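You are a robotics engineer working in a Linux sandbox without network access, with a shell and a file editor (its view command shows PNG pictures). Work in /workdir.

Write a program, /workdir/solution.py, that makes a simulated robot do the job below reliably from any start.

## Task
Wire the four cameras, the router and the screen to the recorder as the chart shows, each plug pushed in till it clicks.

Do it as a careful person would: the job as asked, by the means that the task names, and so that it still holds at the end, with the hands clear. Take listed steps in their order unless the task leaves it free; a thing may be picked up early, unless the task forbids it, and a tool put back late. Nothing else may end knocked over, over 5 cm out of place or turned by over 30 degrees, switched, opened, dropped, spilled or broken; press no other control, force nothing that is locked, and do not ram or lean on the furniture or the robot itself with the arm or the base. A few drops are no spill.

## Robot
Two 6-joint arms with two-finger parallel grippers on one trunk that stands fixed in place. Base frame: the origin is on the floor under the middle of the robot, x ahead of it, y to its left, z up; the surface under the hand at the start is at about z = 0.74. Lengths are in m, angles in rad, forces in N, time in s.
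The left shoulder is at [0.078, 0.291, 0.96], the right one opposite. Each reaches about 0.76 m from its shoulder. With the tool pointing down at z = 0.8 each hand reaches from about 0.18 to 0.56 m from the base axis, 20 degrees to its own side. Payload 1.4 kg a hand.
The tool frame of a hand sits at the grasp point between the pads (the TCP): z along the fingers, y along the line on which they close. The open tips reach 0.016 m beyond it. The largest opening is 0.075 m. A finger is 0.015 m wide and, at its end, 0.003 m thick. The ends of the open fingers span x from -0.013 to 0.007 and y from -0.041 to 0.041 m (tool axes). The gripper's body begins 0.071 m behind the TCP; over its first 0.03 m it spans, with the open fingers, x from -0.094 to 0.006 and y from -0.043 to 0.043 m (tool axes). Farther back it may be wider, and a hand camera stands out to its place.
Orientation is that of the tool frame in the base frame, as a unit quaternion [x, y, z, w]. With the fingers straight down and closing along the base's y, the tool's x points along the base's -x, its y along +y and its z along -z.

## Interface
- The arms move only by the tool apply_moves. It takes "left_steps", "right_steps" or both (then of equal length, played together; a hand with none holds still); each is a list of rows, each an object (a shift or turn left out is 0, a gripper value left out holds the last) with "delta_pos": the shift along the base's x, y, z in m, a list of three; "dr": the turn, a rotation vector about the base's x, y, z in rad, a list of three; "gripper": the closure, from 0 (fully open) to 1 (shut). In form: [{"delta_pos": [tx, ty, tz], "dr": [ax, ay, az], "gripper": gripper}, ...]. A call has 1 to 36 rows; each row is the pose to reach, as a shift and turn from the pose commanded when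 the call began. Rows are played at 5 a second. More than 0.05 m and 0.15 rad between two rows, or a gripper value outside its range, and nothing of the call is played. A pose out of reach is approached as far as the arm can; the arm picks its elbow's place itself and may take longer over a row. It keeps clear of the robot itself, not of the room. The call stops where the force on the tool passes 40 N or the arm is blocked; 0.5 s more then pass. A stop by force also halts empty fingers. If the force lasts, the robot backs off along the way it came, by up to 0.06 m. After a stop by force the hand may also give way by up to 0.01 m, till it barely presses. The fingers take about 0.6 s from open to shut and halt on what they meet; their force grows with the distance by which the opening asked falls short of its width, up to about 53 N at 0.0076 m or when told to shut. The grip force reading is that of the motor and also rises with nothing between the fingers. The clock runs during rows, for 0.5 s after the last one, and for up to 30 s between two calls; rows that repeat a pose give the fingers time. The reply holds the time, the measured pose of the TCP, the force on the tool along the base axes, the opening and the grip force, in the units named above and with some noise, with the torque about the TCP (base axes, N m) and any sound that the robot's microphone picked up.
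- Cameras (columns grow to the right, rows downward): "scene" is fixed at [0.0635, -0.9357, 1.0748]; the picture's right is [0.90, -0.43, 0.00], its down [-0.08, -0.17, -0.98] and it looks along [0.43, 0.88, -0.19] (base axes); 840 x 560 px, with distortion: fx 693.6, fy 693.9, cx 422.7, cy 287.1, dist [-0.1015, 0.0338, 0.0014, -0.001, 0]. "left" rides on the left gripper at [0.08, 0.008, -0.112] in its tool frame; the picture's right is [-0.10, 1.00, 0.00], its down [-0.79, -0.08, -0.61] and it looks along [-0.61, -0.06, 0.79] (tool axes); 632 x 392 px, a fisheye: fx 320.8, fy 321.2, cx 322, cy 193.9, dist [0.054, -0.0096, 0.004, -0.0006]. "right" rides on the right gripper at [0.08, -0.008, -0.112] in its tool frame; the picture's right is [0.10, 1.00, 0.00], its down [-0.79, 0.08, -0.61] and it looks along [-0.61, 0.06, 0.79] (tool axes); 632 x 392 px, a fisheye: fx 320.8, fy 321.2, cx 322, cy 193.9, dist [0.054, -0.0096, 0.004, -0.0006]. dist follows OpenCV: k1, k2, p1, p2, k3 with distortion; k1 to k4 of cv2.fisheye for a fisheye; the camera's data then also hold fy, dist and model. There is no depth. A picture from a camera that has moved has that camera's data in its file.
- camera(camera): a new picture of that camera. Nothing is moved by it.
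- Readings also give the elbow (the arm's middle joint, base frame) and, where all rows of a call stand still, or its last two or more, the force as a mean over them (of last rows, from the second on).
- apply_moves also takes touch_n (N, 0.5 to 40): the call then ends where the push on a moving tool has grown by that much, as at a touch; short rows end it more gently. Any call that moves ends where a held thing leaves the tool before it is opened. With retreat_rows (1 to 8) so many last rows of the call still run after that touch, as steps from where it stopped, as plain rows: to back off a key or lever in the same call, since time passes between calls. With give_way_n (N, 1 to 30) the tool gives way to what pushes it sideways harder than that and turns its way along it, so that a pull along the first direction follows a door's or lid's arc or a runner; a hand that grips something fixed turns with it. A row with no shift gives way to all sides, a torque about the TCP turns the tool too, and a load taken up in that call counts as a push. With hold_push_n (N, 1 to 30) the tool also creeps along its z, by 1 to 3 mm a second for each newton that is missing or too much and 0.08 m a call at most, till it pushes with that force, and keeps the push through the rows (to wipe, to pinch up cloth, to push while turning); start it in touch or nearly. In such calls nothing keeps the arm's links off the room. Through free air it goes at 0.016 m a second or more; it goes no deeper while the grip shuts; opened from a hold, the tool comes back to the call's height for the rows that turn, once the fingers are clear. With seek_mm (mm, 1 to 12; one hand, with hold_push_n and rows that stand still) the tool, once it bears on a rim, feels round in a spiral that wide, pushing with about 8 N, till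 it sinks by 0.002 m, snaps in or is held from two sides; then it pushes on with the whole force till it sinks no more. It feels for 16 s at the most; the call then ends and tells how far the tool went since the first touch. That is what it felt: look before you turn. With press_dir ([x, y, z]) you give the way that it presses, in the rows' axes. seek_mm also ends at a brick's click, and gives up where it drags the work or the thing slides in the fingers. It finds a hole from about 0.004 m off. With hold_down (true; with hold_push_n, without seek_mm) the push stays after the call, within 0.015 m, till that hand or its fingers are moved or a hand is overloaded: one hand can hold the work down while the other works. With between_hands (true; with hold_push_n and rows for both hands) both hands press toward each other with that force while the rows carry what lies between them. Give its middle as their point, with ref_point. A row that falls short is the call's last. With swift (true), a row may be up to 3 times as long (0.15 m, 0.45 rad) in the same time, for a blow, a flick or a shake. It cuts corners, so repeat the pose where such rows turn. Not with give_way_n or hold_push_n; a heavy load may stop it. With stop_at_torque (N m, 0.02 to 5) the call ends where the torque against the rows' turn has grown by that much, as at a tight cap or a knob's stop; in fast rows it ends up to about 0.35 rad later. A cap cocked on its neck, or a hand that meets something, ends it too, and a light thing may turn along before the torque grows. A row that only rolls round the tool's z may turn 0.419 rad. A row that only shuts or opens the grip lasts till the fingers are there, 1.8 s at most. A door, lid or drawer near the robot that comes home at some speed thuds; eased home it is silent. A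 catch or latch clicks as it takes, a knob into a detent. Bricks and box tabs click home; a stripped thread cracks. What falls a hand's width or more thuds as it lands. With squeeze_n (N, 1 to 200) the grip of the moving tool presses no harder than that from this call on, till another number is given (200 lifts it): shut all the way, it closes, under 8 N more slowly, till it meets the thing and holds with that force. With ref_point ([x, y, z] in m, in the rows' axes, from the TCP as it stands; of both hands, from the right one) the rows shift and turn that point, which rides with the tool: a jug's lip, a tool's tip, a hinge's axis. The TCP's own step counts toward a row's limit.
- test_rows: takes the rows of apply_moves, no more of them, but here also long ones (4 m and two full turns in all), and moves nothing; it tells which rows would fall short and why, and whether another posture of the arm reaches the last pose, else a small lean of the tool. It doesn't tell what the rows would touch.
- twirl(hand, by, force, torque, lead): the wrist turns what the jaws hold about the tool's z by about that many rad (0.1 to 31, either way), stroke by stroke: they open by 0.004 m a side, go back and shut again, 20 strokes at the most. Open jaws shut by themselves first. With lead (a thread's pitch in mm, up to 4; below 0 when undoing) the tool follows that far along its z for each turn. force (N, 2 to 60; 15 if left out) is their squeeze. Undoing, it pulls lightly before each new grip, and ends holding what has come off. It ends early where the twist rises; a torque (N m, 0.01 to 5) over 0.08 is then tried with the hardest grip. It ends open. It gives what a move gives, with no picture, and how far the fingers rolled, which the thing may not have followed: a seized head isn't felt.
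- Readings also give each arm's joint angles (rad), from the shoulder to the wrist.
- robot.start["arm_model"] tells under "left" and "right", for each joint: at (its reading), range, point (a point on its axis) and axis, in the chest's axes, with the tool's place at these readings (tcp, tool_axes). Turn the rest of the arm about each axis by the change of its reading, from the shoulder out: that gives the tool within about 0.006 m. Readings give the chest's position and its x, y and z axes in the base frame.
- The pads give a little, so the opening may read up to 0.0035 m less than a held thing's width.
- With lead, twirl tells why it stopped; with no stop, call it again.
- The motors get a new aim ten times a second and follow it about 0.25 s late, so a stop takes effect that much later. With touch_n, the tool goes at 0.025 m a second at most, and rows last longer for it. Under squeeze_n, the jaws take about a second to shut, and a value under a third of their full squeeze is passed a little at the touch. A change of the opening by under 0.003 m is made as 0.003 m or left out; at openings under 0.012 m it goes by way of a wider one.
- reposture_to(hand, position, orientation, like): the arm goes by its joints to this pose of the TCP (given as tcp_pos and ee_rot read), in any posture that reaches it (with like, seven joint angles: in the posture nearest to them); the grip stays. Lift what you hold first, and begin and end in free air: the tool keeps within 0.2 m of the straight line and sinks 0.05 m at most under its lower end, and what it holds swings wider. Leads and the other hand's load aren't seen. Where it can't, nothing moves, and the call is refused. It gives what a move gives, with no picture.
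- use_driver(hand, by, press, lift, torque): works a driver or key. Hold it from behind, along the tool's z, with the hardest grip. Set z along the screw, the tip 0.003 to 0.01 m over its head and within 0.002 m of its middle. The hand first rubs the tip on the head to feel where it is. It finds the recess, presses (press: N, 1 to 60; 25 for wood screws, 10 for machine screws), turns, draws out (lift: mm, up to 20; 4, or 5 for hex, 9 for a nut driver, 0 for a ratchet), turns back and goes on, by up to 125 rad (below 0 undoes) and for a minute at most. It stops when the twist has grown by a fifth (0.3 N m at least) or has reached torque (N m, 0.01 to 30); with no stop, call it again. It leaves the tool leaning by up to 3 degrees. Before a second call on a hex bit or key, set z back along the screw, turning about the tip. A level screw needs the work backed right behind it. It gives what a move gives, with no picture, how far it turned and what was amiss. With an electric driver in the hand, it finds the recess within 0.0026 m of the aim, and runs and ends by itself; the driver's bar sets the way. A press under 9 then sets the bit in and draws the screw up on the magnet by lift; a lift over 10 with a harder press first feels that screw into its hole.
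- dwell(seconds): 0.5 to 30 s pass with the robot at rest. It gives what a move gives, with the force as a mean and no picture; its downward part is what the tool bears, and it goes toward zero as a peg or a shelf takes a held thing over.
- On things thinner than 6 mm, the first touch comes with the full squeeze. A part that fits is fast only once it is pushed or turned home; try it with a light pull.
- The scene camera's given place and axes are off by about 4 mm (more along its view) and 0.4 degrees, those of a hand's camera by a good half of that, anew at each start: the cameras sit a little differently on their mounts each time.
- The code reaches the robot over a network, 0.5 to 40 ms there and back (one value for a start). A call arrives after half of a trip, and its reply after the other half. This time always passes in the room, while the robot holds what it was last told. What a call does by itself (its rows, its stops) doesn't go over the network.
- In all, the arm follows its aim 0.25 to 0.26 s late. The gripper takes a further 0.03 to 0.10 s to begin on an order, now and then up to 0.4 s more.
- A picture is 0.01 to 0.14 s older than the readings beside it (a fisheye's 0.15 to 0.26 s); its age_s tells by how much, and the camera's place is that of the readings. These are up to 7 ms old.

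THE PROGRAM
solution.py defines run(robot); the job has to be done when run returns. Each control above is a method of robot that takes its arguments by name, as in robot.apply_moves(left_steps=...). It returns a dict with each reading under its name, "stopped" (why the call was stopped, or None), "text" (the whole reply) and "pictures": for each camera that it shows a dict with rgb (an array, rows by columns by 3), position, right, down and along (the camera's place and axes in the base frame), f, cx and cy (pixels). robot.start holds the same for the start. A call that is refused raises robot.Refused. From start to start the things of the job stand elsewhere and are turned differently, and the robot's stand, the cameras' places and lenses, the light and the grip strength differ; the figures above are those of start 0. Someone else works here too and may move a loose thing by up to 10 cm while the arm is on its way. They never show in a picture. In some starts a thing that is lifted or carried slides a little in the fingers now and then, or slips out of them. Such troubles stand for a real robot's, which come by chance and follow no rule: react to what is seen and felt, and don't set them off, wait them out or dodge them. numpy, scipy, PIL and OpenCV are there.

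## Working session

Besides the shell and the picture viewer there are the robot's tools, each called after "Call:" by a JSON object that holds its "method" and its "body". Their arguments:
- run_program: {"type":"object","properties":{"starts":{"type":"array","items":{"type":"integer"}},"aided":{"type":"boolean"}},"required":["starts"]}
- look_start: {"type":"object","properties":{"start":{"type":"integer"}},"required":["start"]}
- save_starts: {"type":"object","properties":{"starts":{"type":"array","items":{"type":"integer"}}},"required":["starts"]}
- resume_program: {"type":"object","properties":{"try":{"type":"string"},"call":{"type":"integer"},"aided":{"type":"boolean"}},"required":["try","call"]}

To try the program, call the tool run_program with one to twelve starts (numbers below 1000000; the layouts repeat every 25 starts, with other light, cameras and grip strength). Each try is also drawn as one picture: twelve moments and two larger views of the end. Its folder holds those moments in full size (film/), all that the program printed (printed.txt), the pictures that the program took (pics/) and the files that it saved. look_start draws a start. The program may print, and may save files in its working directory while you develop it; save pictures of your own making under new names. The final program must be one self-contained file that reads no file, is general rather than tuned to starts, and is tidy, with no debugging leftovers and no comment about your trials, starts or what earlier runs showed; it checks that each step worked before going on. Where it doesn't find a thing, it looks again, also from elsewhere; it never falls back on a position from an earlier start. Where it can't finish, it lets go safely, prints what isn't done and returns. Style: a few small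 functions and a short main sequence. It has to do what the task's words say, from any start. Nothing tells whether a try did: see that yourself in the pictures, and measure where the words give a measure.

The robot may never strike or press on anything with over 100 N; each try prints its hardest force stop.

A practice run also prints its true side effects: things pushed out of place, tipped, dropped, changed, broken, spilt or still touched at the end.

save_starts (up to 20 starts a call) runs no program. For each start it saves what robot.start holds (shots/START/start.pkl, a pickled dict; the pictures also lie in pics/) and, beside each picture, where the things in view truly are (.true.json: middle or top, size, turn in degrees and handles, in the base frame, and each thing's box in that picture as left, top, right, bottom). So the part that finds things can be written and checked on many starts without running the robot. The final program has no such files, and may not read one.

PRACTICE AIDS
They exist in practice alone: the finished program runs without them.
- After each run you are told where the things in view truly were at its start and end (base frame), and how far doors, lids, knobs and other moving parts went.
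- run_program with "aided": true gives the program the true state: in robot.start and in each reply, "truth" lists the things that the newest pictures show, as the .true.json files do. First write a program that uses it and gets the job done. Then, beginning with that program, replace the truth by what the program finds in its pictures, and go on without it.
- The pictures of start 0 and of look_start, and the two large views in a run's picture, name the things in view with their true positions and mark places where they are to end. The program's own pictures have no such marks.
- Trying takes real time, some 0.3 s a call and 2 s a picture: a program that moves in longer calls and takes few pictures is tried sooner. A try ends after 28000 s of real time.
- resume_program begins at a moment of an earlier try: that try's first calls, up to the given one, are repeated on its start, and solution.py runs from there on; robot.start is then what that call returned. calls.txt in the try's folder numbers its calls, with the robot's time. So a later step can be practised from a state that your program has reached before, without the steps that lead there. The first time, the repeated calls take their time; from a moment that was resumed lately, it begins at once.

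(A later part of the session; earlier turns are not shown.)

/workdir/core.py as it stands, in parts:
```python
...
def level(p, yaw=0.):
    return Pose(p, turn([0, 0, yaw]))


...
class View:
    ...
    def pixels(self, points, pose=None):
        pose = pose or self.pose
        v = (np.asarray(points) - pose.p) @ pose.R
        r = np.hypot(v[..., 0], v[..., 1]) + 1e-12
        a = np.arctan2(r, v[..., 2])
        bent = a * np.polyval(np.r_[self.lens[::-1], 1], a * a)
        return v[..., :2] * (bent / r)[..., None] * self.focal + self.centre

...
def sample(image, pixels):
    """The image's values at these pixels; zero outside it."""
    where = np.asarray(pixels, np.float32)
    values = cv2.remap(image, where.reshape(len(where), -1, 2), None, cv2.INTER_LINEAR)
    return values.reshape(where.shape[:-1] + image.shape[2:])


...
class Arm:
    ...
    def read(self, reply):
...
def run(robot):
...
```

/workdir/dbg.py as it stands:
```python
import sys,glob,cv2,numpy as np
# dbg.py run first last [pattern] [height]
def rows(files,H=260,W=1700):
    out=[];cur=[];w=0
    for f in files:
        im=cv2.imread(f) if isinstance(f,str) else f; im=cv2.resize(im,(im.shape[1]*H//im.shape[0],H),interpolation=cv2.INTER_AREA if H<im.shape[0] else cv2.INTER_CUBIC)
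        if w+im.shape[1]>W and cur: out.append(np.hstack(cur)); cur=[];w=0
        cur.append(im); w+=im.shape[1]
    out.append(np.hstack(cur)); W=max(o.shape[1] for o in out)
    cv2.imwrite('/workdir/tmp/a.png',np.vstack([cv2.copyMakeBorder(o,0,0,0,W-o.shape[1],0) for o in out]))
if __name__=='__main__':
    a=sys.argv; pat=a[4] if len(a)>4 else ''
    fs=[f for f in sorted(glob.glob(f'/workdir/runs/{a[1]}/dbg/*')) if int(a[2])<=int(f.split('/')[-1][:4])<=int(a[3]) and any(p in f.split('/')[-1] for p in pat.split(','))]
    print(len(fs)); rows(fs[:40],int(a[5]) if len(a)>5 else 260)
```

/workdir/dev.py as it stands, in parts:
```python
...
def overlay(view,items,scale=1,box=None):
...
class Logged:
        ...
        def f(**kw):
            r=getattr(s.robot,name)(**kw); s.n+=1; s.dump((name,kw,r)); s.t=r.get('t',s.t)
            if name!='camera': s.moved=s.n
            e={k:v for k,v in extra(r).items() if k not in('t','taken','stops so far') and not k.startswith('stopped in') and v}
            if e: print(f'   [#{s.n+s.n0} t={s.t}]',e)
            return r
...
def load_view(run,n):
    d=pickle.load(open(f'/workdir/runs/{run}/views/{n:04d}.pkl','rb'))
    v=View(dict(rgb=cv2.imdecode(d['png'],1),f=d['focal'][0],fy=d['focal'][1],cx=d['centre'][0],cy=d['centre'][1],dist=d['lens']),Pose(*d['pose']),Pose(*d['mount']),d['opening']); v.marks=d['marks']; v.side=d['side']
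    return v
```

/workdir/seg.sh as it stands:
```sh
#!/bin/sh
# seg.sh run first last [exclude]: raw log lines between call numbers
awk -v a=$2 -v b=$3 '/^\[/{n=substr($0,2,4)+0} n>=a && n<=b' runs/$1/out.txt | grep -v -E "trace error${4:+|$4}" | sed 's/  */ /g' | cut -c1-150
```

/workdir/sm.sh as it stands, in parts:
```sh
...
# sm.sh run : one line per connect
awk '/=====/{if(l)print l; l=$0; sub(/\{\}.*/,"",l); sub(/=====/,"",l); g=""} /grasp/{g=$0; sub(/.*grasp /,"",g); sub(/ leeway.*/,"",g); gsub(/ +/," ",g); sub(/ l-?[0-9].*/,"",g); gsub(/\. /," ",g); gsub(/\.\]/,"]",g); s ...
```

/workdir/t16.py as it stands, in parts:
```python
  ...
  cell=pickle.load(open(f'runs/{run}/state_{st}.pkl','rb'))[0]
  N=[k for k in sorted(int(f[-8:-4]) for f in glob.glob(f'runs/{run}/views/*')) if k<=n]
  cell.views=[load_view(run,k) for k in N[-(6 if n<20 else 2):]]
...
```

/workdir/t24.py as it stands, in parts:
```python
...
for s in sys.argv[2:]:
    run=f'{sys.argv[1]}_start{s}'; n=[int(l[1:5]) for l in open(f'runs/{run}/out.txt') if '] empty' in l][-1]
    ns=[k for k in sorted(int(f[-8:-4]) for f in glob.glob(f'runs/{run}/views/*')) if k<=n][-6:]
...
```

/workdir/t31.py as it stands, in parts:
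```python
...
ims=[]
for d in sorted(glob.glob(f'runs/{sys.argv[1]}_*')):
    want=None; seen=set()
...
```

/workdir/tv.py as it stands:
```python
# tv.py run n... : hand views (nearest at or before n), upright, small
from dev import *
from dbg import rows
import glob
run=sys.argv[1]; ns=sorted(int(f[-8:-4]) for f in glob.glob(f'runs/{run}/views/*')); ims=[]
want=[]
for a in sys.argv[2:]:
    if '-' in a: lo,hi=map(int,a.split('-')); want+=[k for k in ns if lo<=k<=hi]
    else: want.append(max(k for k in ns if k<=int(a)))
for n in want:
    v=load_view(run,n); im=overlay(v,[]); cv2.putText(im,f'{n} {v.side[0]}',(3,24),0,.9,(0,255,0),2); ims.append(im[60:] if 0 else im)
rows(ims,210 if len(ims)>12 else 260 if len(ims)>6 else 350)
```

View /workdir/tmp/a.png

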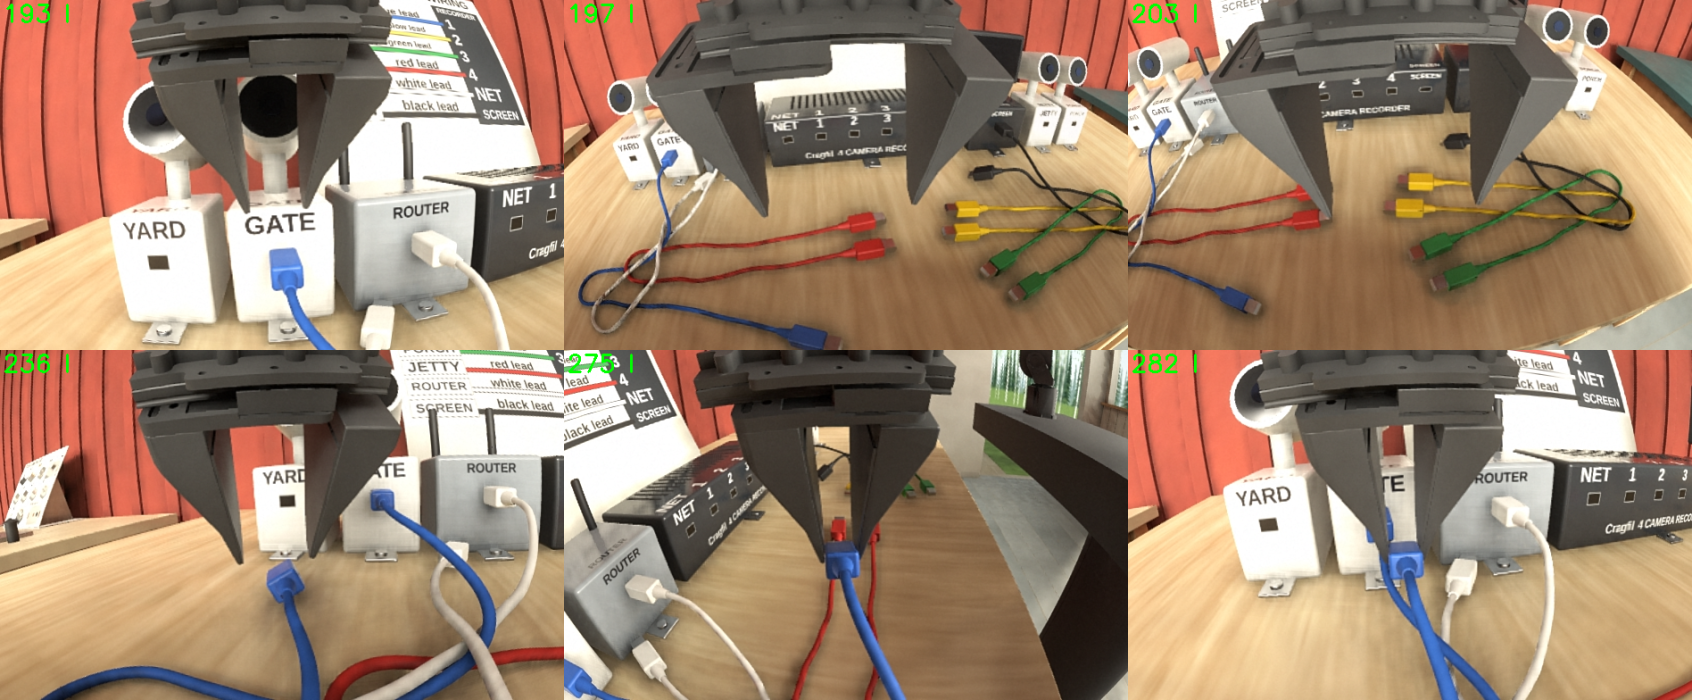

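```bash
cd /workdir && cat > t35.py <<'E'
# top-down map of the table from all views in a range of calls
from dev import *
from dbg import rows
import glob
def top(run,lo,hi,label=''):
    ns=[k for k in sorted(int(f[-8:-4]) for f in glob.glob(f'runs/{run}/views/*')) if lo<=k<=hi]
    x,y=np.meshgrid(np.arange(.02,-.36,-.0015),np.arange(.5,-.5,-.0015),indexing='ij'); P=np.dstack([x,y,x*0+.004]); im=np.zeros(P.shape,np.uint8); best=np.full(x.shape,0.)
    for n in ns:
        v=load_view(run,n)
        if v.pose.p[2]<.1: continue
        px=v.pixels(P); d=np.linalg.norm(P-v.pose.p,axis=2); w=v.pose.p[2]/d**3*(sample(v.clear,px)>.9); m=w>best; im[m]=sample(v.rgb,px)[m][:,::-1]; best=np.maximum(best,w)
    cv2.putText(im,f'{run[9:]} {lo} {label}',(3,22),0,.8,(0,255,0),2); return im
if __name__=='__main__':
    import re
    ims=[]
    for d in sorted(glob.glob(f'runs/{sys.argv[1]}_*')):
        L=open(d+'/out.txt').read().split('\n'); k=[i for i,l in enumerate(L) if '===== %s '%sys.argv[2] in l]
        if not k: continue
        lo=int(L[k[0]][1:5]); hi=[int(l[1:5]) for l in L[k[0]:] if '] grasp' in l][1]
        ims.append(top(d[5:],lo,hi))
    rows(ims,212)
E
grep -h -B1 SHELTERED runs/027_*/out.txt | grep -v "^--" | sed 's/  */ /g; s/.*laid//; s/.*SHELTERED//' | paste - - | grep True | cut -c1-70 | paste - -; python3 t35.py 027 2
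```

```text
 [-75.7 249.5 46. ] ypr[-51.7 4.8 1.1]	 NET True	 [ -74.7 -262.6 48.1] ypr[16.9 4.2 -0.6]	 SCREEN True
 [-79.6 261.8 46.1] ypr[-34.3 4.7 0.4]	 NET True	 [-85.9 252. 44.7] ypr[-34.3 5.9 0.1]	 NET True
 [ -77.2 -145.4 43. ] ypr[51.4 5.3 -0.4]	 SCREEN True	 [ -80.6 -349.6 44.7] ypr[-0.3 5.4 -0.1]	 SCREEN True
 [ -83.3 -324. 43.6] ypr[34.4 5.7 -0.3]	 SCREEN True	 [-78.8 260.6 43.8] ypr[-51.5 5. 0.7]	 NET True
 [-102.8 260.7 44.8] ypr[-51.5 4.5 0.5]	 NET True	 [-127.1 -350.7 45.8] ypr[-17.1 5.4 0.1]	 SCREEN True
 [-79. 326. 44.9] ypr[-51.2 5.7 0.5]	 NET True	 [ -74.9 -351.2 45.8] ypr[17.2 4.5 -0.9]	 SCREEN True
 [-82.3 250.2 42.2] ypr[-34.6 5.8 0.7]	 NET True	 [-83. 262.2 43.9] ypr[-51.5 5.6 -0.1]	 NET True
 [ -85.8 -252.6 50. ] ypr[-0. 4.6 -0.7]	 SCREEN True	 [-164.1 -350.3 45. ] ypr[17. 4.7 -0.8]	 SCREEN True
```

View /workdir/tmp/a.png

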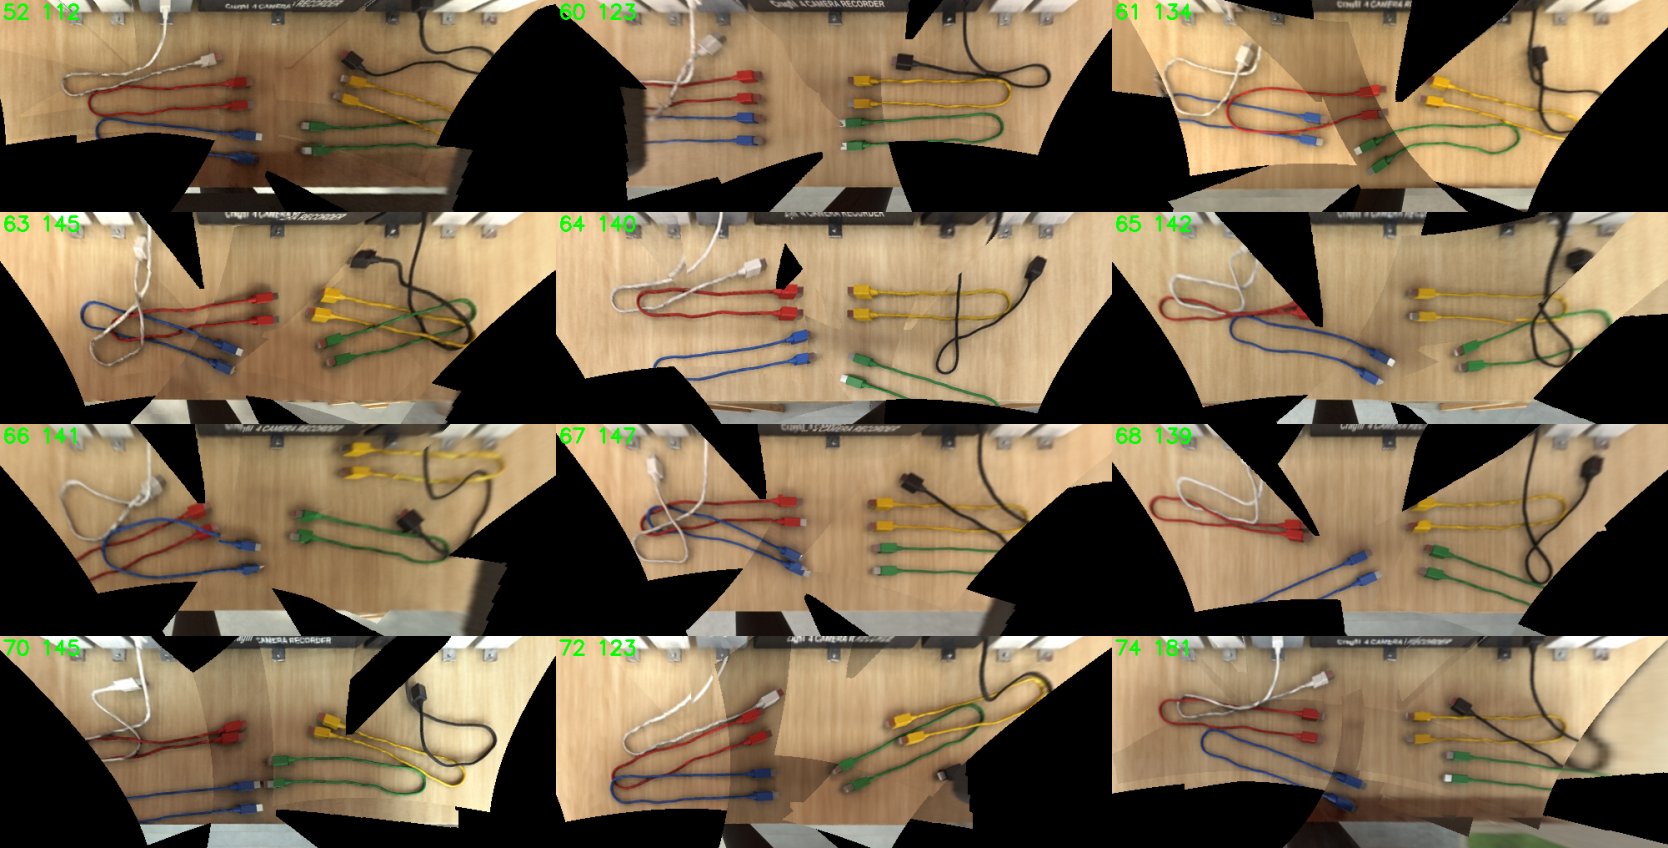

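```bash
cd /workdir && cat > t36.py <<'E'
# t36.py run:lo-hi ... : the view behind each 'grasp' decision, with the sighting drawn
from dev import *
from dbg import rows
import glob,re
ims=[]
for a in sys.argv[2:]:
    s,r=a.split(':'); lo,hi=map(int,r.split('-')); run=f'{sys.argv[1]}_start{s}'; ns=sorted(int(f[-8:-4]) for f in glob.glob(f'runs/{run}/views/*'))
    for l in open(f'runs/{run}/out.txt'):
        if '=====' in l: col=re.findall(r"'(\w+)'",l)[0]
        if '] grasp' in l and lo<=int(l[1:5])<=hi:
            n=max(k for k in ns if k<=int(l[1:5])); m=re.search(r'at \[(.*?)\] (\S+) (q\S+)',l); P=level(np.r_[np.array(m[1].split(),float)/1000,.0065],np.radians(float(m[2])))
            im=overlay(load_view(run,n),[(col,P,m[3])],2,(P.p,(210,160))); cv2.putText(im,f'{s} {n}',(3,20),0,.7,(0,255,0),2); ims.append(im)
rows(ims,320 if len(ims)<=12 else 250)
E
python3 t36.py 027 61:681-760 70:599-625 70:680-714 66:820-850
```

```text
(no output)
```

View /workdir/tmp/a.png

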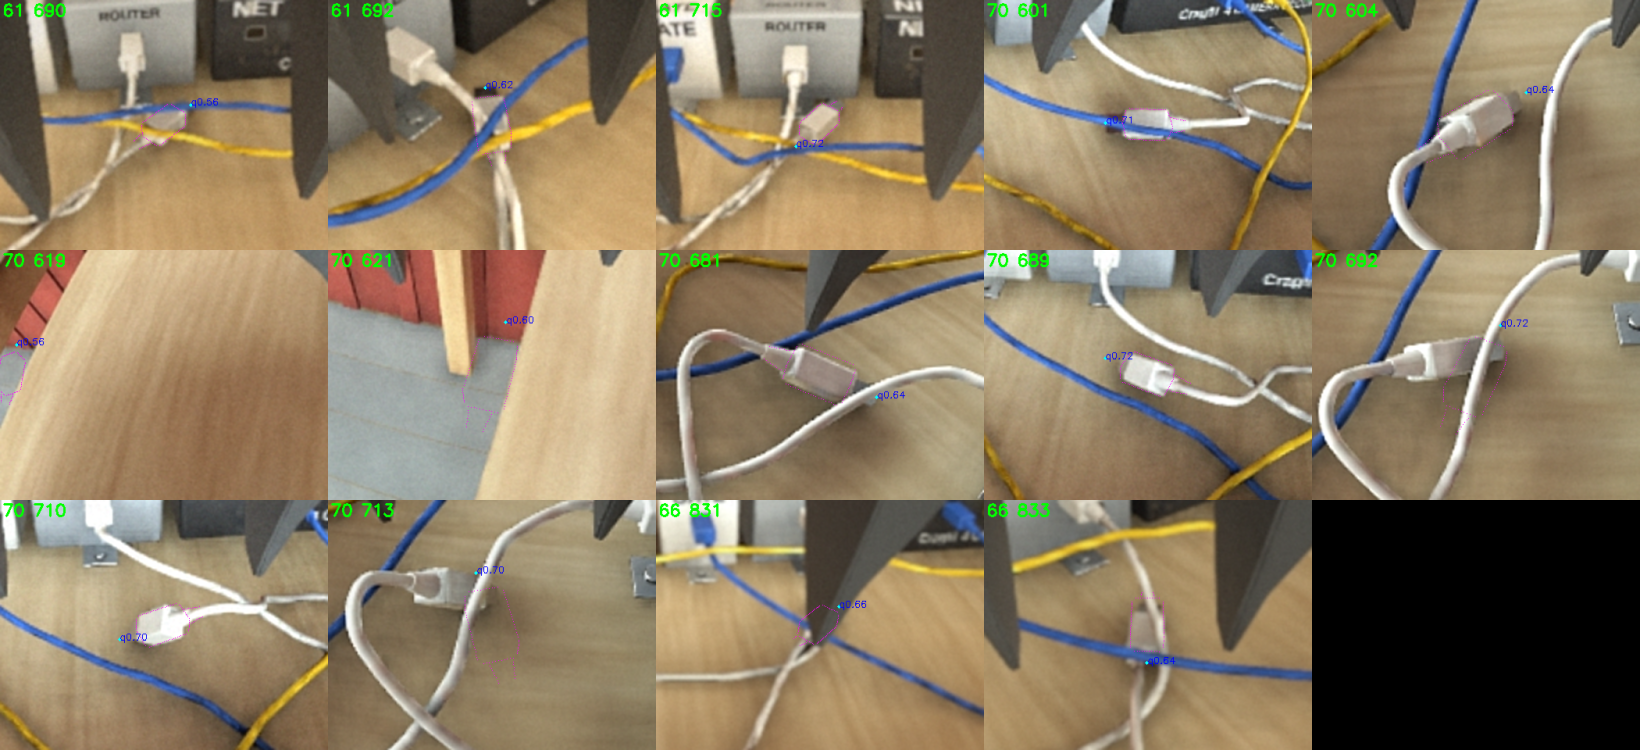

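```bash
cd /workdir && X="spot|refined|way down|grasp|  slip|meet|nose True|anew|push|drawn"; ./seg.sh 027_start65 385 600 "$X" | cut -c1-110; echo; ./seg.sh 027_start65 1100 1200 "$X" | cut -c1-110
```

```text
[ 388 598.9] laid [-198.8 82.5 48. ] ypr[-17.2 -0.2 1.3]
[ 398 617.8] shut 0.0122 59.2 pad [-1. -0. -2.9] tilt 0.76 tipz 45.0
[ 417 646.8] measure 0.77 [-0.3 1.5 -1.2] [-0. -1. -0.] pad [-0.7 -2.1 1.2] tilt 0.74
[ 422 658.8] REGRIP True
[ 428 665.7] measure 0.56 [1.5 1. 4.8] [ 0.2 2.3 -0.3] pad [-1.3 -1.1 -4.8] tilt 0.80
[ 430 670.4] off [ 9. 8. -23. 9. -75. 18.] [3.7, -5.9, -0.7] tcp [-100.3 240.5 87.9]
[ 431 672.5] off [ 54. 4. -32. 4. -205. 60.] [4.2, -15.2, 0.4] tcp [-78.6 294.9 94.4]
yellow lead to YARD: a cord holds the plug back
[ 445 697.4] shut 0.0046 59.0 pad [-36.2 -2.5 1.4] tilt -0.00 tipz 42.9
[ 455 713.8] laid [-204.4 69.9 44.4] ypr[-31.1 -0.9 0.1]
[ 461 720.4] travel failed left [-240. -60. 140.] ypr[-178.1 17.2 -180. ]
[ 470 735.3] shut 0.0121 59.2 pad [ 0.5 -0. -3.8] tilt 0.25 tipz 45.2
[ 490 766.7] measure 0.79 [ 0. -0.3 0.6] [ 0. -3.2 -0.1] pad [-3.4 -3.8 -4.5] tilt 0.69
[ 495 779.5] REGRIP True
[ 501 786.2] measure 0.60 [0.5 0.1 1.1] [ 0.3 -0.3 -0.6] pad [-0.5 -0.1 -1.1] tilt 0.75
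[ 503 790.9] off [ 19. 7. -14. -13. -60. 21.] [-0.3, -4.3, 1.0] tcp [-108.7 270.7 87.8]
[ 504 793.1] off [ 50. 12. -14. -25. -156. 62.] [-2.6, -10.4, 0.3] tcp [-61.9 304.1 88.2]
[ 505 794.6] off [ 47. -21. -4. 9. -159. 65.] [-11.7, -6.6, 6.9] tcp [-51.3 304.8 62.8]
[ 508 797.9] felt 16.5
[ 513 806.6] off [ 2. 21. -7. -72. -52. 5.] [-1.0, -4.3, -0.3] tcp [-139.9 290.6 83.7]
[ 514 807.9] off [ 4. 13. -7. -89. -59. 8.] [-1.0, -4.7, 0.7] tcp [-148.6 288.9 85.8]
[ 516 809.8] off [ -2. 11. -13. -61. -68. 13.] [4.7, -7.3, -0.4] tcp [-155.8 291.2 102.4]
[ 517 809.8] measure 0.63 [-0. 0.5 -1.6] [ 0. 9.8 -0.5] pad [-17.1 0.4 2.5] tilt 0.93
[ 518 812.3] off [ -2. -50. 42. 28. 64. -43.] [3.8, -2.1, 0.2] tcp [-179.7 263.4 92.5]
[ 519 814.4] off [ -5. -89. 75. 51. 86. -62.] [2.6, -2.2, -0.4] tcp [-207.7 231.6 92.3]
[ 520 816.5] off [ -21. -125. 110. 40. 81. -72.] [2.8, -1.0, 1.0] tcp [-239.8 203.8 109.1]
[ 521 818.3] off [ -38. -132. 137. 21. 73. -66.] [3.0, -0.6, -0.1] tcp [-269.5 192. 123.6]
[ 528 829.2] nose False 0.0 [32.1 0.5 0.2]
[ 532 836.2] REGRIP False
[ 532 836.2] FAILED YARD
[ 533 838.8] off [ -5. -100. 114. -12. 72. -31.] [-0.9, 1.9, 0.6] tcp [-263.2 189. 94.5]
[ 534 840.5] off [ 18. -84. 101. 2. 79. -21.] [-2.6, 2.5, 0.5] tcp [-253.9 164.4 79.8]
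[ 535 842.2] off [ 26. -53. 79. 15. 75. -5.] [-1.3, 2.5, 0.3] tcp [-248.4 137.3 78.6]
[ 536 843.8] off [ 28. -36. 62. 32. 68. 3.] [-0.3, 2.3, 1.0] tcp [-248.5 118. 78.7]
[ 538 846.2] off [ 16. -21. 54. 12. 37. 1.] [-1.0, -0.6, 0.8] tcp [-245.9 111.6 57.4]
[ 539 847.7] off [ 20. -19. 51. 8. 42. 1.] [-2.3, 2.5, 1.3] tcp [-221.5 92.7 28. ]
[ 542 852.5] off [ 0. -19. 48. -14. 5. -1.] [-0.8, 0.9, -2.9] tcp [-224.4 100.4 48.5]
[ 542 852.5] laid [-206.8 88.6 29.3] ypr[-34. 22.1 2. ]
[ 543 855.5] off [ -5. -15. 64. -25. -17. -10.] [-1.1, 2.7, -1.1] tcp [-248.6 69.5 129.7]
[ 558 875.5] shut 0.0121 59.3 pad [-0.5 -0. 2.2] tilt 0.25 tipz 42.5
[ 578 907.1] measure 0.78 [-0.4 -0.6 -0.2] [ 0. -3.4 -0.2] pad [-1.2 -2.1 -4.4] tilt 0.69
[ 583 919.9] REGRIP True
[ 589 926.6] measure 0.62 [ 0.4 -0.2 1.2] [ 0.1 -0.6 -0.6] pad [-0.4 0.2 -1.2] tilt 0.75
[ 591 931.1] off [ 25. 12. -9. -26. -45. 29.] [-0.4, -3.6, 0.2] tcp [-107.9 269.1 86.1]
[ 592 933.3] off [ 55. 7. -12. -29. -116. 58.] [-3.1, -8.5, 0.3] tcp [-59.4 307.8 90.2]
[ 593 934.8] off [ 50. 4. -8. -17. -119. 60.] [-4.1, -7.2, 0.0] tcp [-46.8 309.1 56. ]
[ 596 938.1] felt -1.5
[ 597 940.9] off [ 47. 4. -10. -7. -145. 39.] [-3.7, -9.4, 0.8] tcp [-38. 318. 55.7]
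[ 599 943.6] off [ 53. -0. 4. -13. -154. 26.] [-4.3, -12.0, 1.1] tcp [-42.4 314. 54.7]

[1107 1723.0] shut 0.0121 59.4 pad [-0.4 -0. 0.9] tilt 0.76 tipz 43.1
[1125 1750.8] measure 0.76 [-0.6 -0.8 -1.9] [ 0. -2.2 -0.3] pad [0. 0. 2.6] tilt 0.72
[1130 1762.3] REGRIP True
[1137 1770.5] measure 0.64 [-0.9 0.1 -3. ] [ 0.2 -2.2 -0.4] pad [ 1. -0.1 3. ] tilt 0.72
[1139 1775.1] off [ 13. 11. -11. -11. -73. 25.] [1.2, -4.4, 1.1] tcp [-107.1 298.8 85.1]
[1140 1777.2] off [ 25. 8. -15. 1. -133. 47.] [0.3, -8.0, 0.8] tcp [-80.1 320.7 86.8]
[1141 1779.0] off [ 26. 9. -15. 10. -119. 48.] [-3.4, -6.0, 1.3] tcp [-47.9 321.9 56.7]
[1144 1782.0] felt 0.8
[1145 1784.9] off [ 28. -5. -3. 1. -140. 35.] [-3.3, -9.0, 1.5] tcp [-40. 327.7 61.8]
[1147 1787.6] off [ 32. 4. 11. -23. -149. 23.] [-4.9, -10.7, 1.9] tcp [-42.6 324.5 56.8]
[1149 1790.2] off [ 32. 0. -7. 1. -149. 16.] [-2.4, -12.6, 1.2] tcp [-40.4 325. 61.3]
[1151 1792.9] off [ 29. 9. -5. -2. -143. 13.] [-4.1, -13.8, 0.4] tcp [-41.5 327.3 56.7]
[1153 1796.0] enter True (0, 0.001) [ 1.4 -40.3 -0.7] [-6.1, -20.4, 1.1]
[1158 1800.7] press False [ -0.3 -46.8 4.6]
[1161 1805.8] off [-20. -32. 18. -16. -64. -23.] [1.5, -10.3, 0.1] tcp [-92.7 324. 95. ]
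[1162 1807.5] off [-14. -35. 27. -88. -75. -25.] [0.9, -12.5, 0.2] tcp [-122.9 317.9 96.8]
[1163 1809.0] off [ -15. -25. 24. -139. -94. -22.] [1.2, -13.0, 0.0] tcp [-142.5 314.5 92.9]
[1165 1810.9] off [-20. 22. -39. -76. -78. -1.] [5.6, -13.2, -0.1] tcp [-141.5 317.3 107.7]
[1166 1810.9] measure 0.61 [-1. 0.2 -3. ] [ 0.1 -2.7 -0.4] pad [ 0.3 -0.1 3.2] tilt 0.71
[1167 1812.9] off [ 19. -2. -11. 5. -65. 9.] [2.1, -15.7, 0.3] tcp [-93.9 327.7 92.8]
[1168 1814.7] off [ 29. -8. -2. 15. -88. 15.] [0.5, -17.0, 0.7] tcp [-67.8 331.7 58.6]
[1169 1816.0] off [ 32. -10. 6. 13. -86. 17.] [-3.5, -13.4, 0.6] tcp [-54.4 330.4 57.4]
[1172 1819.0] felt -0.9
[1173 1821.9] off [ 35. 3. 0. 6. -93. 9.] [-3.4, -15.9, 0.4] tcp [-41.7 334.2 56.9]
[1175 1824.6] off [ 38. 5. -0. -4. -92. 8.] [-4.3, -18.2, 0.5] tcp [-40.4 331.8 57.8]
[1177 1827.2] off [ 34. 8. -7. -0. -93. 7.] [-4.2, -18.1, 0.9] tcp [-38.9 333.5 58.3]
[1179 1829.9] off [ 30. 13. -7. -12. -95. 7.] [-4.2, -20.2, 1.1] tcp [-37.1 335.1 57.4]
[1181 1833.0] enter False (0, 0.0025) [ 0.3 -30.8 -3.2] [-7.7, -25.2, 1.6]
[1184 1837.7] off [-12. -19. 3. -45. -38. -3.] [3.5, -19.5, 0.4] tcp [-85.2 336.8 96.9]
[1185 1839.4] off [ -19. -34. 26. -143. -72. -17.] [6.0, -19.9, -0.5] tcp [-122.4 331.5 99. ]
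[1186 1840.7] off [ -22. -24. 32. -187. -79. -17.] [5.8, -25.3, 0.9] tcp [-134.3 330.9 93.3]
[1188 1842.8] off [-44. 60. -66. -77. -87. -9.] [5.8, -21.6, -0.3] tcp [-133.2 335.9 103.1]
[1189 1842.8] measure 0.60 [-0.9 0.3 -3.1] [ 0. -2.7 -0.1] pad [ 1.2 -0.3 3. ] tilt 0.71
[1195 1850.9] felt -0.1
```

```bash
cd /workdir && python3 tv.py 027_start65 371 392 428 596 1102 1144; cp tmp/a.png tmp/b.png;  python3 -c "
import cv2,glob
from dbg import rows
fs=sorted(glob.glob('runs/027_start65/film/*')); print(fs[-4:])
"
```

```text
['runs/027_start65/film/08_1091s.png', 'runs/027_start65/film/09_1348s.png', 'runs/027_start65/film/10_1746s.png', 'runs/027_start65/film/11_2081s.png']
```

View /workdir/tmp/b.png

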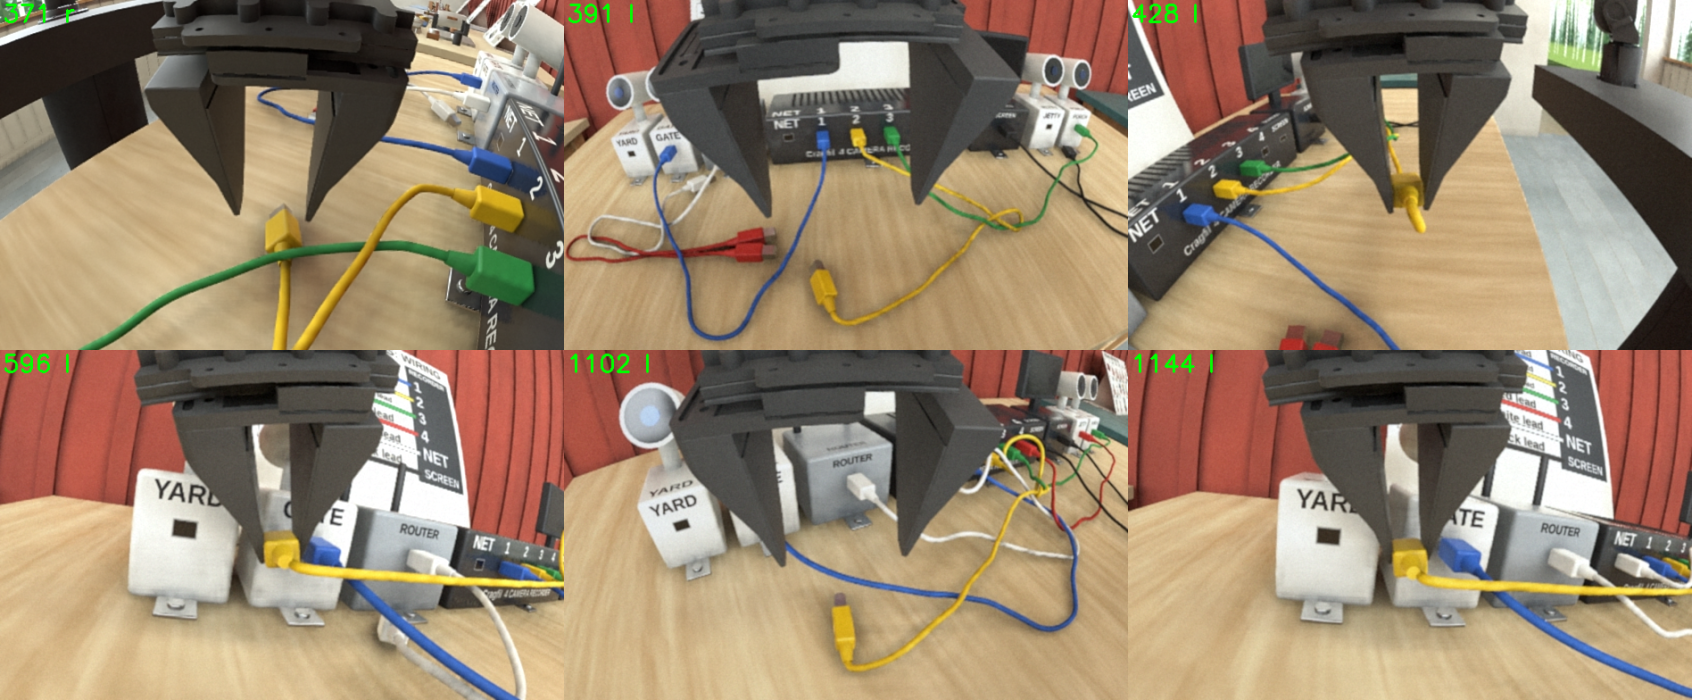

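```bash
cd /workdir && ./seg.sh 027_start52 159 330 "spot|refined|  slip|push| off |meet" | cut -c1-125 | head -60; python3 t36.py 027 52:159-170 52:205-330
```

```text
[ 159 241.2] PLUGGED GATE
[ 159 241.2] ===== 3 ('blue', '1') {} resume at 158
[ 163 246.9] travel failed left [-132.9 -60. 140. ] ypr[180. -11.5 180. ]
[ 165 249.0] travel failed left [-132.7 -60. 140. ] ypr[180. -7.4 180. ]
[ 183 278.5] grasp r at [-255. 84.] -90 q0.73 IND -38 t-0.58 rev l-0.35 w0.5 o27 leeway 0.08 room 0.100 hazard 0.0
blue lead to 1: no hand can get at the plug
[ 195 317.4] travel failed left [-132.5 -60. 140. ] ypr[180. -7.5 180. ]
[ 213 346.5] grasp r at [-255. 84.] -90 q0.83 IND -38 t-0.58 rev l-0.35 w0.5 o27 leeway 0.07 room 0.101 hazard 0.0
blue lead to 1: no hand can get at the plug
[ 225 388.4] travel failed left [-132.2 -60. 140. ] ypr[-178.9 -7.5 -180. ]
[ 243 417.5] grasp r at [-256. 84.] -90 q0.76 IND -38 t-0.58 rev l-0.35 w0.5 o27 leeway 0.06 room 0.102 hazard 0.0
blue lead to 1: no hand can get at the plug
[ 255 462.4] travel failed left [-132. -60. 140.] ypr[ 170.7 -7.6 -180. ]
[ 273 491.6] grasp r at [-255. 85.] -89 q0.75 IND -38 t-0.58 rev l-0.35 w0.5 o27 leeway 0.07 room 0.100 hazard 0.0
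blue lead to 1: no hand can get at the plug
[ 285 533.1] grasp r at [-255. 84.] -88 q0.73 IND -62 t-0.58 rev l-0.35 w0.5 o27 leeway 0.06 room 0.102 hazard 0.0
[ 288 552.5] grasp r at [-255. 84.] -88 q0.73 IND -38 t-0.68 rev l-0.35 w0.5 o27 leeway 0.07 room 0.092 hazard 0.0
[ 293 572.5] shut 0.0022 54.8 pad [-37.6 -2.5 7.4] tilt -0.66 tipz 39.3
[ 293 572.5] way down [-66.1 -14.6 18.5] -60 room 43
[ 304 590.0] way down [-58.8 41.3 18.5] -42 room 38
[ 310 600.7] laid [-73.5 70.8 41.7] ypr[125.5 -5.9 -0.1]
[ 315 611.0] grasp r at [-47. 63.] 72 q0.71 D 4 t0.68 l0 w0 o34 leeway 1.12 room 0.015 hazard 1.5
[ 318 618.7] grasp r at [-50. 73.] 78 q0.64 D 0 t0.68 l0 w0 o34 leeway 1.08 room 0.014 hazard 0.0
[ 324 629.4] shut 0.0122 55.8 pad [-1.9 -0. 0.6] tilt 0.68 tipz 37.4
```

View /workdir/tmp/a.png

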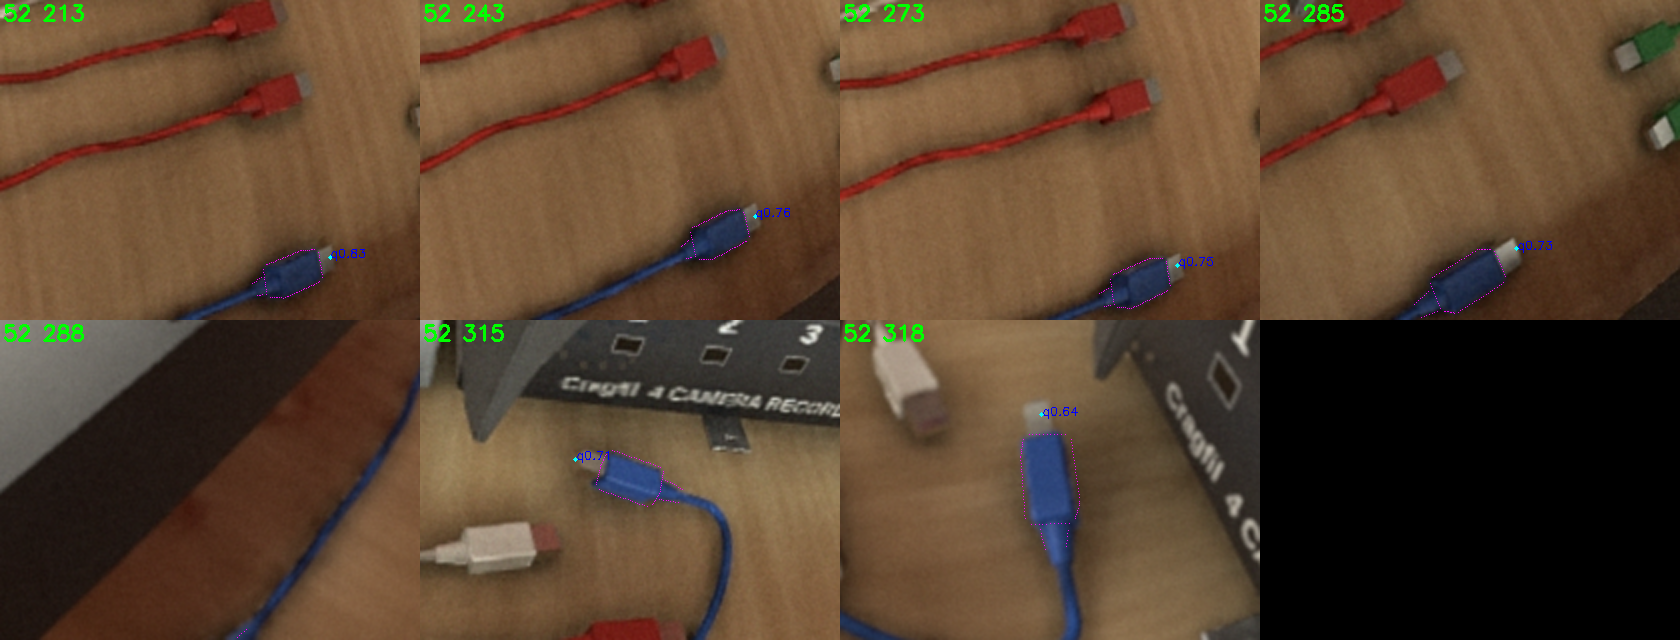

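```bash
cd /workdir && cat > fs.py <<'E'
# force stops with context
import sys,glob,re
for d in sorted(glob.glob(f'runs/{sys.argv[1]}_*')):
    L=[re.sub(r' +',' ',l.strip()).replace('[ ','[') for l in open(d+'/out.txt')]; last=''
    for i,l in enumerate(L):
        if '=====' in l: so=re.findall(r"'(\w+)'",l)[1]
        if re.search(r'\] (grasp|shut|way down|measure|felt|enter|push|meet|laid|refined|nose|anew|drawn|REGRIP)',l): last=re.sub(r'^\[.*?\] ','',l)[:34]
        if 'stopped' in l or "'pop'" in l:
            off=[m for m in L[i+1:i+2] if ' off ' in m]
            print(d[14:],so,re.findall(r'#\d+',l)[0],re.sub(r".*?: '",'',l)[:46],'| after',last,'|',re.sub(r'.*?off \[.*?\] ','',off[0]) if off else '')
E
python3 fs.py 027; grep -B3 "REGRIP False" runs/027_*/out.txt | grep -E "meet|nose|measure|shut|carry failed|anew|REGRIP" | sed 's/runs.027_start//; s/.out.txt.//; s/  */ /g; s/ypr\[[^]]*\]//' | grep -B1 "REGRIP False" | grep -v -E "^--|REGRIP" | cut -c1-130
```

```text
52 4 #625 stopped in row 1 (left hand): the force on the | after refined [-103.5 81.2 6.3] ypr[-77. | 
60 1 #254 stopped in row 1 (left hand): the force on the | after refined [-232.9 153. 6.2] ypr[-88. | 
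61 NET #699 stopped in row 2 (left hand): the held thing l | after way down [-173.7 179.9 20.1] -34 r | 
61 NET #815 stopped in row 6 (left hand): the force on the | after refined [-34.4 187.4 7.5] ypr[146. | [-2.8, 0.3, 2.4] tcp [-48.3 203. 28.8]
61 NET #816 stopped in row 4 (left hand): the force on the | after way down [-149.9 217.7 18.5] -128  | [0.4, -1.9, -5.8] tcp [-55.1 206.7 34.6]
61 NET #818 stopped in row 3 (left hand): the force on the | after way down [-149.9 230.2 18.5] -128  | [0.8, -1.6, -4.3] tcp [-55.9 204.6 36.3]
63 2 #870 stopped in row 6 (right hand): the force on th | after way down [-156.4 6.4 18.5] 69 room | [0.3, 1.6, -6.5] tcp [-73.4 20.1 67.2]
63 2 #872 stopped in row 5 (right hand): the force on th | after way down [-168.4 18.9 18.5] 69 roo | [3.1, 3.3, -6.1] tcp [-72.8 22.7 70.1]
63 YARD #978 stopped in row 4 (left hand): the force on the | after way down [-148.6 150. 18.5] -0 roo | [-5.9, 1.3, 1.0] tcp [-54.8 -20.3 39.5]
63 YARD #980 stopped in row 6 (left hand): the force on the | after way down [-148.6 150. 18.5] -0 roo | [-1.5, 1.9, -3.1] tcp [-55.8 -21.6 39.1]
63 YARD #1025 stopped in row 6 (left hand): the force on the | after way down [-148.6 162.5 18.5] -0 ro | [-2.3, 2.3, -0.8] tcp [-55.2 -22.1 33.7]
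63 YARD #1028 stopped in row 2 (left hand): the force on the | after way down [-148.6 162.5 18.5] -0 ro | [0.0, 4.4, -3.1] tcp [-56.8 -22.7 37.6]
63 YARD #1057 pop'} | after way down [-207.3 62.8 19.3] -17 ro | [7.5, -8.7, -0.8] tcp [-197.9 -2.2 36.5]
63 YARD #1092 stopped in row 4 (left hand): the force on the | after measure 0.53 [0.9 0.2 3.1] [0.3 -1 | [-1.3, -5.9, -5.9] tcp [-76.6 32.6 133. ]
63 YARD #1100 stopped in row 3 (left hand): the force on the | after measure 0.59 [1. 0.2 3.2] [-0.1 -1 | [-4.0, -2.9, -4.7] tcp [-74.5 40.2 125.2]
63 YARD #1108 stopped in row 3 (left hand): the force on the | after measure 0.61 [1. 0.4 3.2] [-0.2 -1 | [-1.8, -3.3, -4.3] tcp [-72.5 38.3 129.9]
63 YARD #1110 stopped in row 2 (left hand): the force on the | after way down [-148.3 151.9 18.5] -17 r | [1.9, -5.0, -5.6] tcp [-92.5 36.3 134.5]
65 YARD #640 stopped in row 10 (left hand): the arm was blo | after push 16 nose [11.3 327.7 46.6] ang | 
65 YARD #1208 stopped in row 5 (left hand): the force on the | after way down [-148.3 339.4 18.5] -17 r | [-2.9, -5.3, -0.3] tcp [-145.9 308.5 125.2]
65 YARD #1324 stopped in row 6 (left hand): the force on the | after way down [-171.4 316.2 18.5] -34 r | [0.2, -4.8, -0.4] tcp [-156.1 302.9 135.5]
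66 JETTY #428 thud'} | after nose True 11.5 [32. 1.8 3. ] | 
66 YARD #730 stopped in row 4 (left hand): the force on the | after refined [-189.6 226.1 6.5] ypr[-22 | [-0.4, 0.0, 0.6] tcp [-209.7 240.9 17.3]
67 4 #494 stopped in row 2 (left hand): the held thing l | after way down [-206.4 -13.4 20.1] 52 ro | [-1.5, 1.6, 0.4] tcp [-176.4 58.1 86.5]
68 JETTY #392 stopped in row 1 (right hand): the force on th | after refined [-213.3 143.1 7. ] ypr[-36 | 
68 SCREEN #596 stopped in row 3 (right hand): the held thing  | after way down [-147.4 -346.3 18.5] -34  | [0.1, -0.6, -0.2] tcp [-75.6 -354.5 92. ]
68 SCREEN #635 stopped in row 3 (right hand): the force on th | after meet [-168.7 -113.4 132.7] ypr[89. | [-2.2, -0.4, 2.0] tcp [-41.4 -310.8 26.5]
68 SCREEN #636 stopped in row 3 (right hand): the force on th | after way down [-135.4 -333.8 18.5] -34  | [-4.4, -1.9, -0.1] tcp [-45.8 -312.5 28.8]
68 SCREEN #638 stopped in row 4 (right hand): the force on th | after way down [-135.4 -333.8 18.5] -34  | [-6.2, 0.2, 2.0] tcp [-57.5 -311.1 33.7]
68 SCREEN #661 pop'} | after meet [-168.7 -113.4 133.3] ypr[89. | [-5.4, 1.7, 2.1] tcp [-62.1 -311.8 22.9]
70 SCREEN #732 stopped in row 4 (right hand): the held thing  | after shut 0.0193 56.7 pad [10.1 -0. 3.5 | 
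70 SCREEN #983 pop'} | after meet [-83. 40.9 127.6] ypr[89.9 -2 | [-6.9, 10.6, 3.8] tcp [-71.2 55.4 99.2]
70 NET #1239 stopped in row 6 (left hand): the force on the | after way down [-147. 360.3 23.8] -17 ro | [-1.7, -8.4, -1.3] tcp [-98.5 251.4 95.9]
70 NET #1242 stopped in row 3 (left hand): the force on the | after way down [-147. 360.3 23.8] -17 ro | [-1.0, -6.2, -0.6] tcp [-89. 256.3 92.1]
72 2 #479 thud'} | after shut 0.0151 49.4 pad [-0.1 -0. 0.5 | 
52[ 334 644.9] nose False 0.0 [32.2 -0.1 0.5]
63[ 290 452.4] measure 0.68 [-1.4 -0.3 -6.9] [0.1 9.8 0.3] pad [-25.1 1.6 9.4] tilt 0.93
63[ 339 518.7] measure 0.64 [-1.2 -0.6 3.1] [ -0.1 -17.5 -0.1] pad [-21.3 1.6 5.8] tilt 0.45
63[ 419 635.0] measure 0.50 [ 0.2 -0.3 -0.4] [ 0.1 9. -0. ] pad [-23.9 1.5 1.5] tilt 0.92
63[ 472 707.3] measure 0.69 [ 0.1 0.2 -1. ] [0. 9.3 0.1] pad [-24.2 1.1 2. ] tilt 0.92
63[ 528 786.2] measure 0.65 [ 0.2 -1.9 0. ] [0. 4. 0.] pad [-23.3 3.2 3.7] tilt 0.83
63[1142 1738.4] nose False 0.0 [32.3 -3.6 1.3]
65[ 528 829.2] nose False 0.0 [32.1 0.5 0.2]
66[ 710 1115.9] anew 19.7 [ -6.9 -13.3 2.3]
66[ 873 1374.2] anew 11.9 [ -3. -10.1 -10.3]
68[ 635 953.1] carry failed right [-168.9 -129.5 145.3] 
68[ 661 995.4] carry failed right [-168.9 -131.7 147.3] 
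68[ 708 1076.8] nose False 0.0 [32. 1.3 2.4]
70[ 988 1583.2] nose False 0.0 [45.8 1.1 -2.4]
70[1233 1997.7] nose False 0.5 [39.3 5.9 4.8]
```

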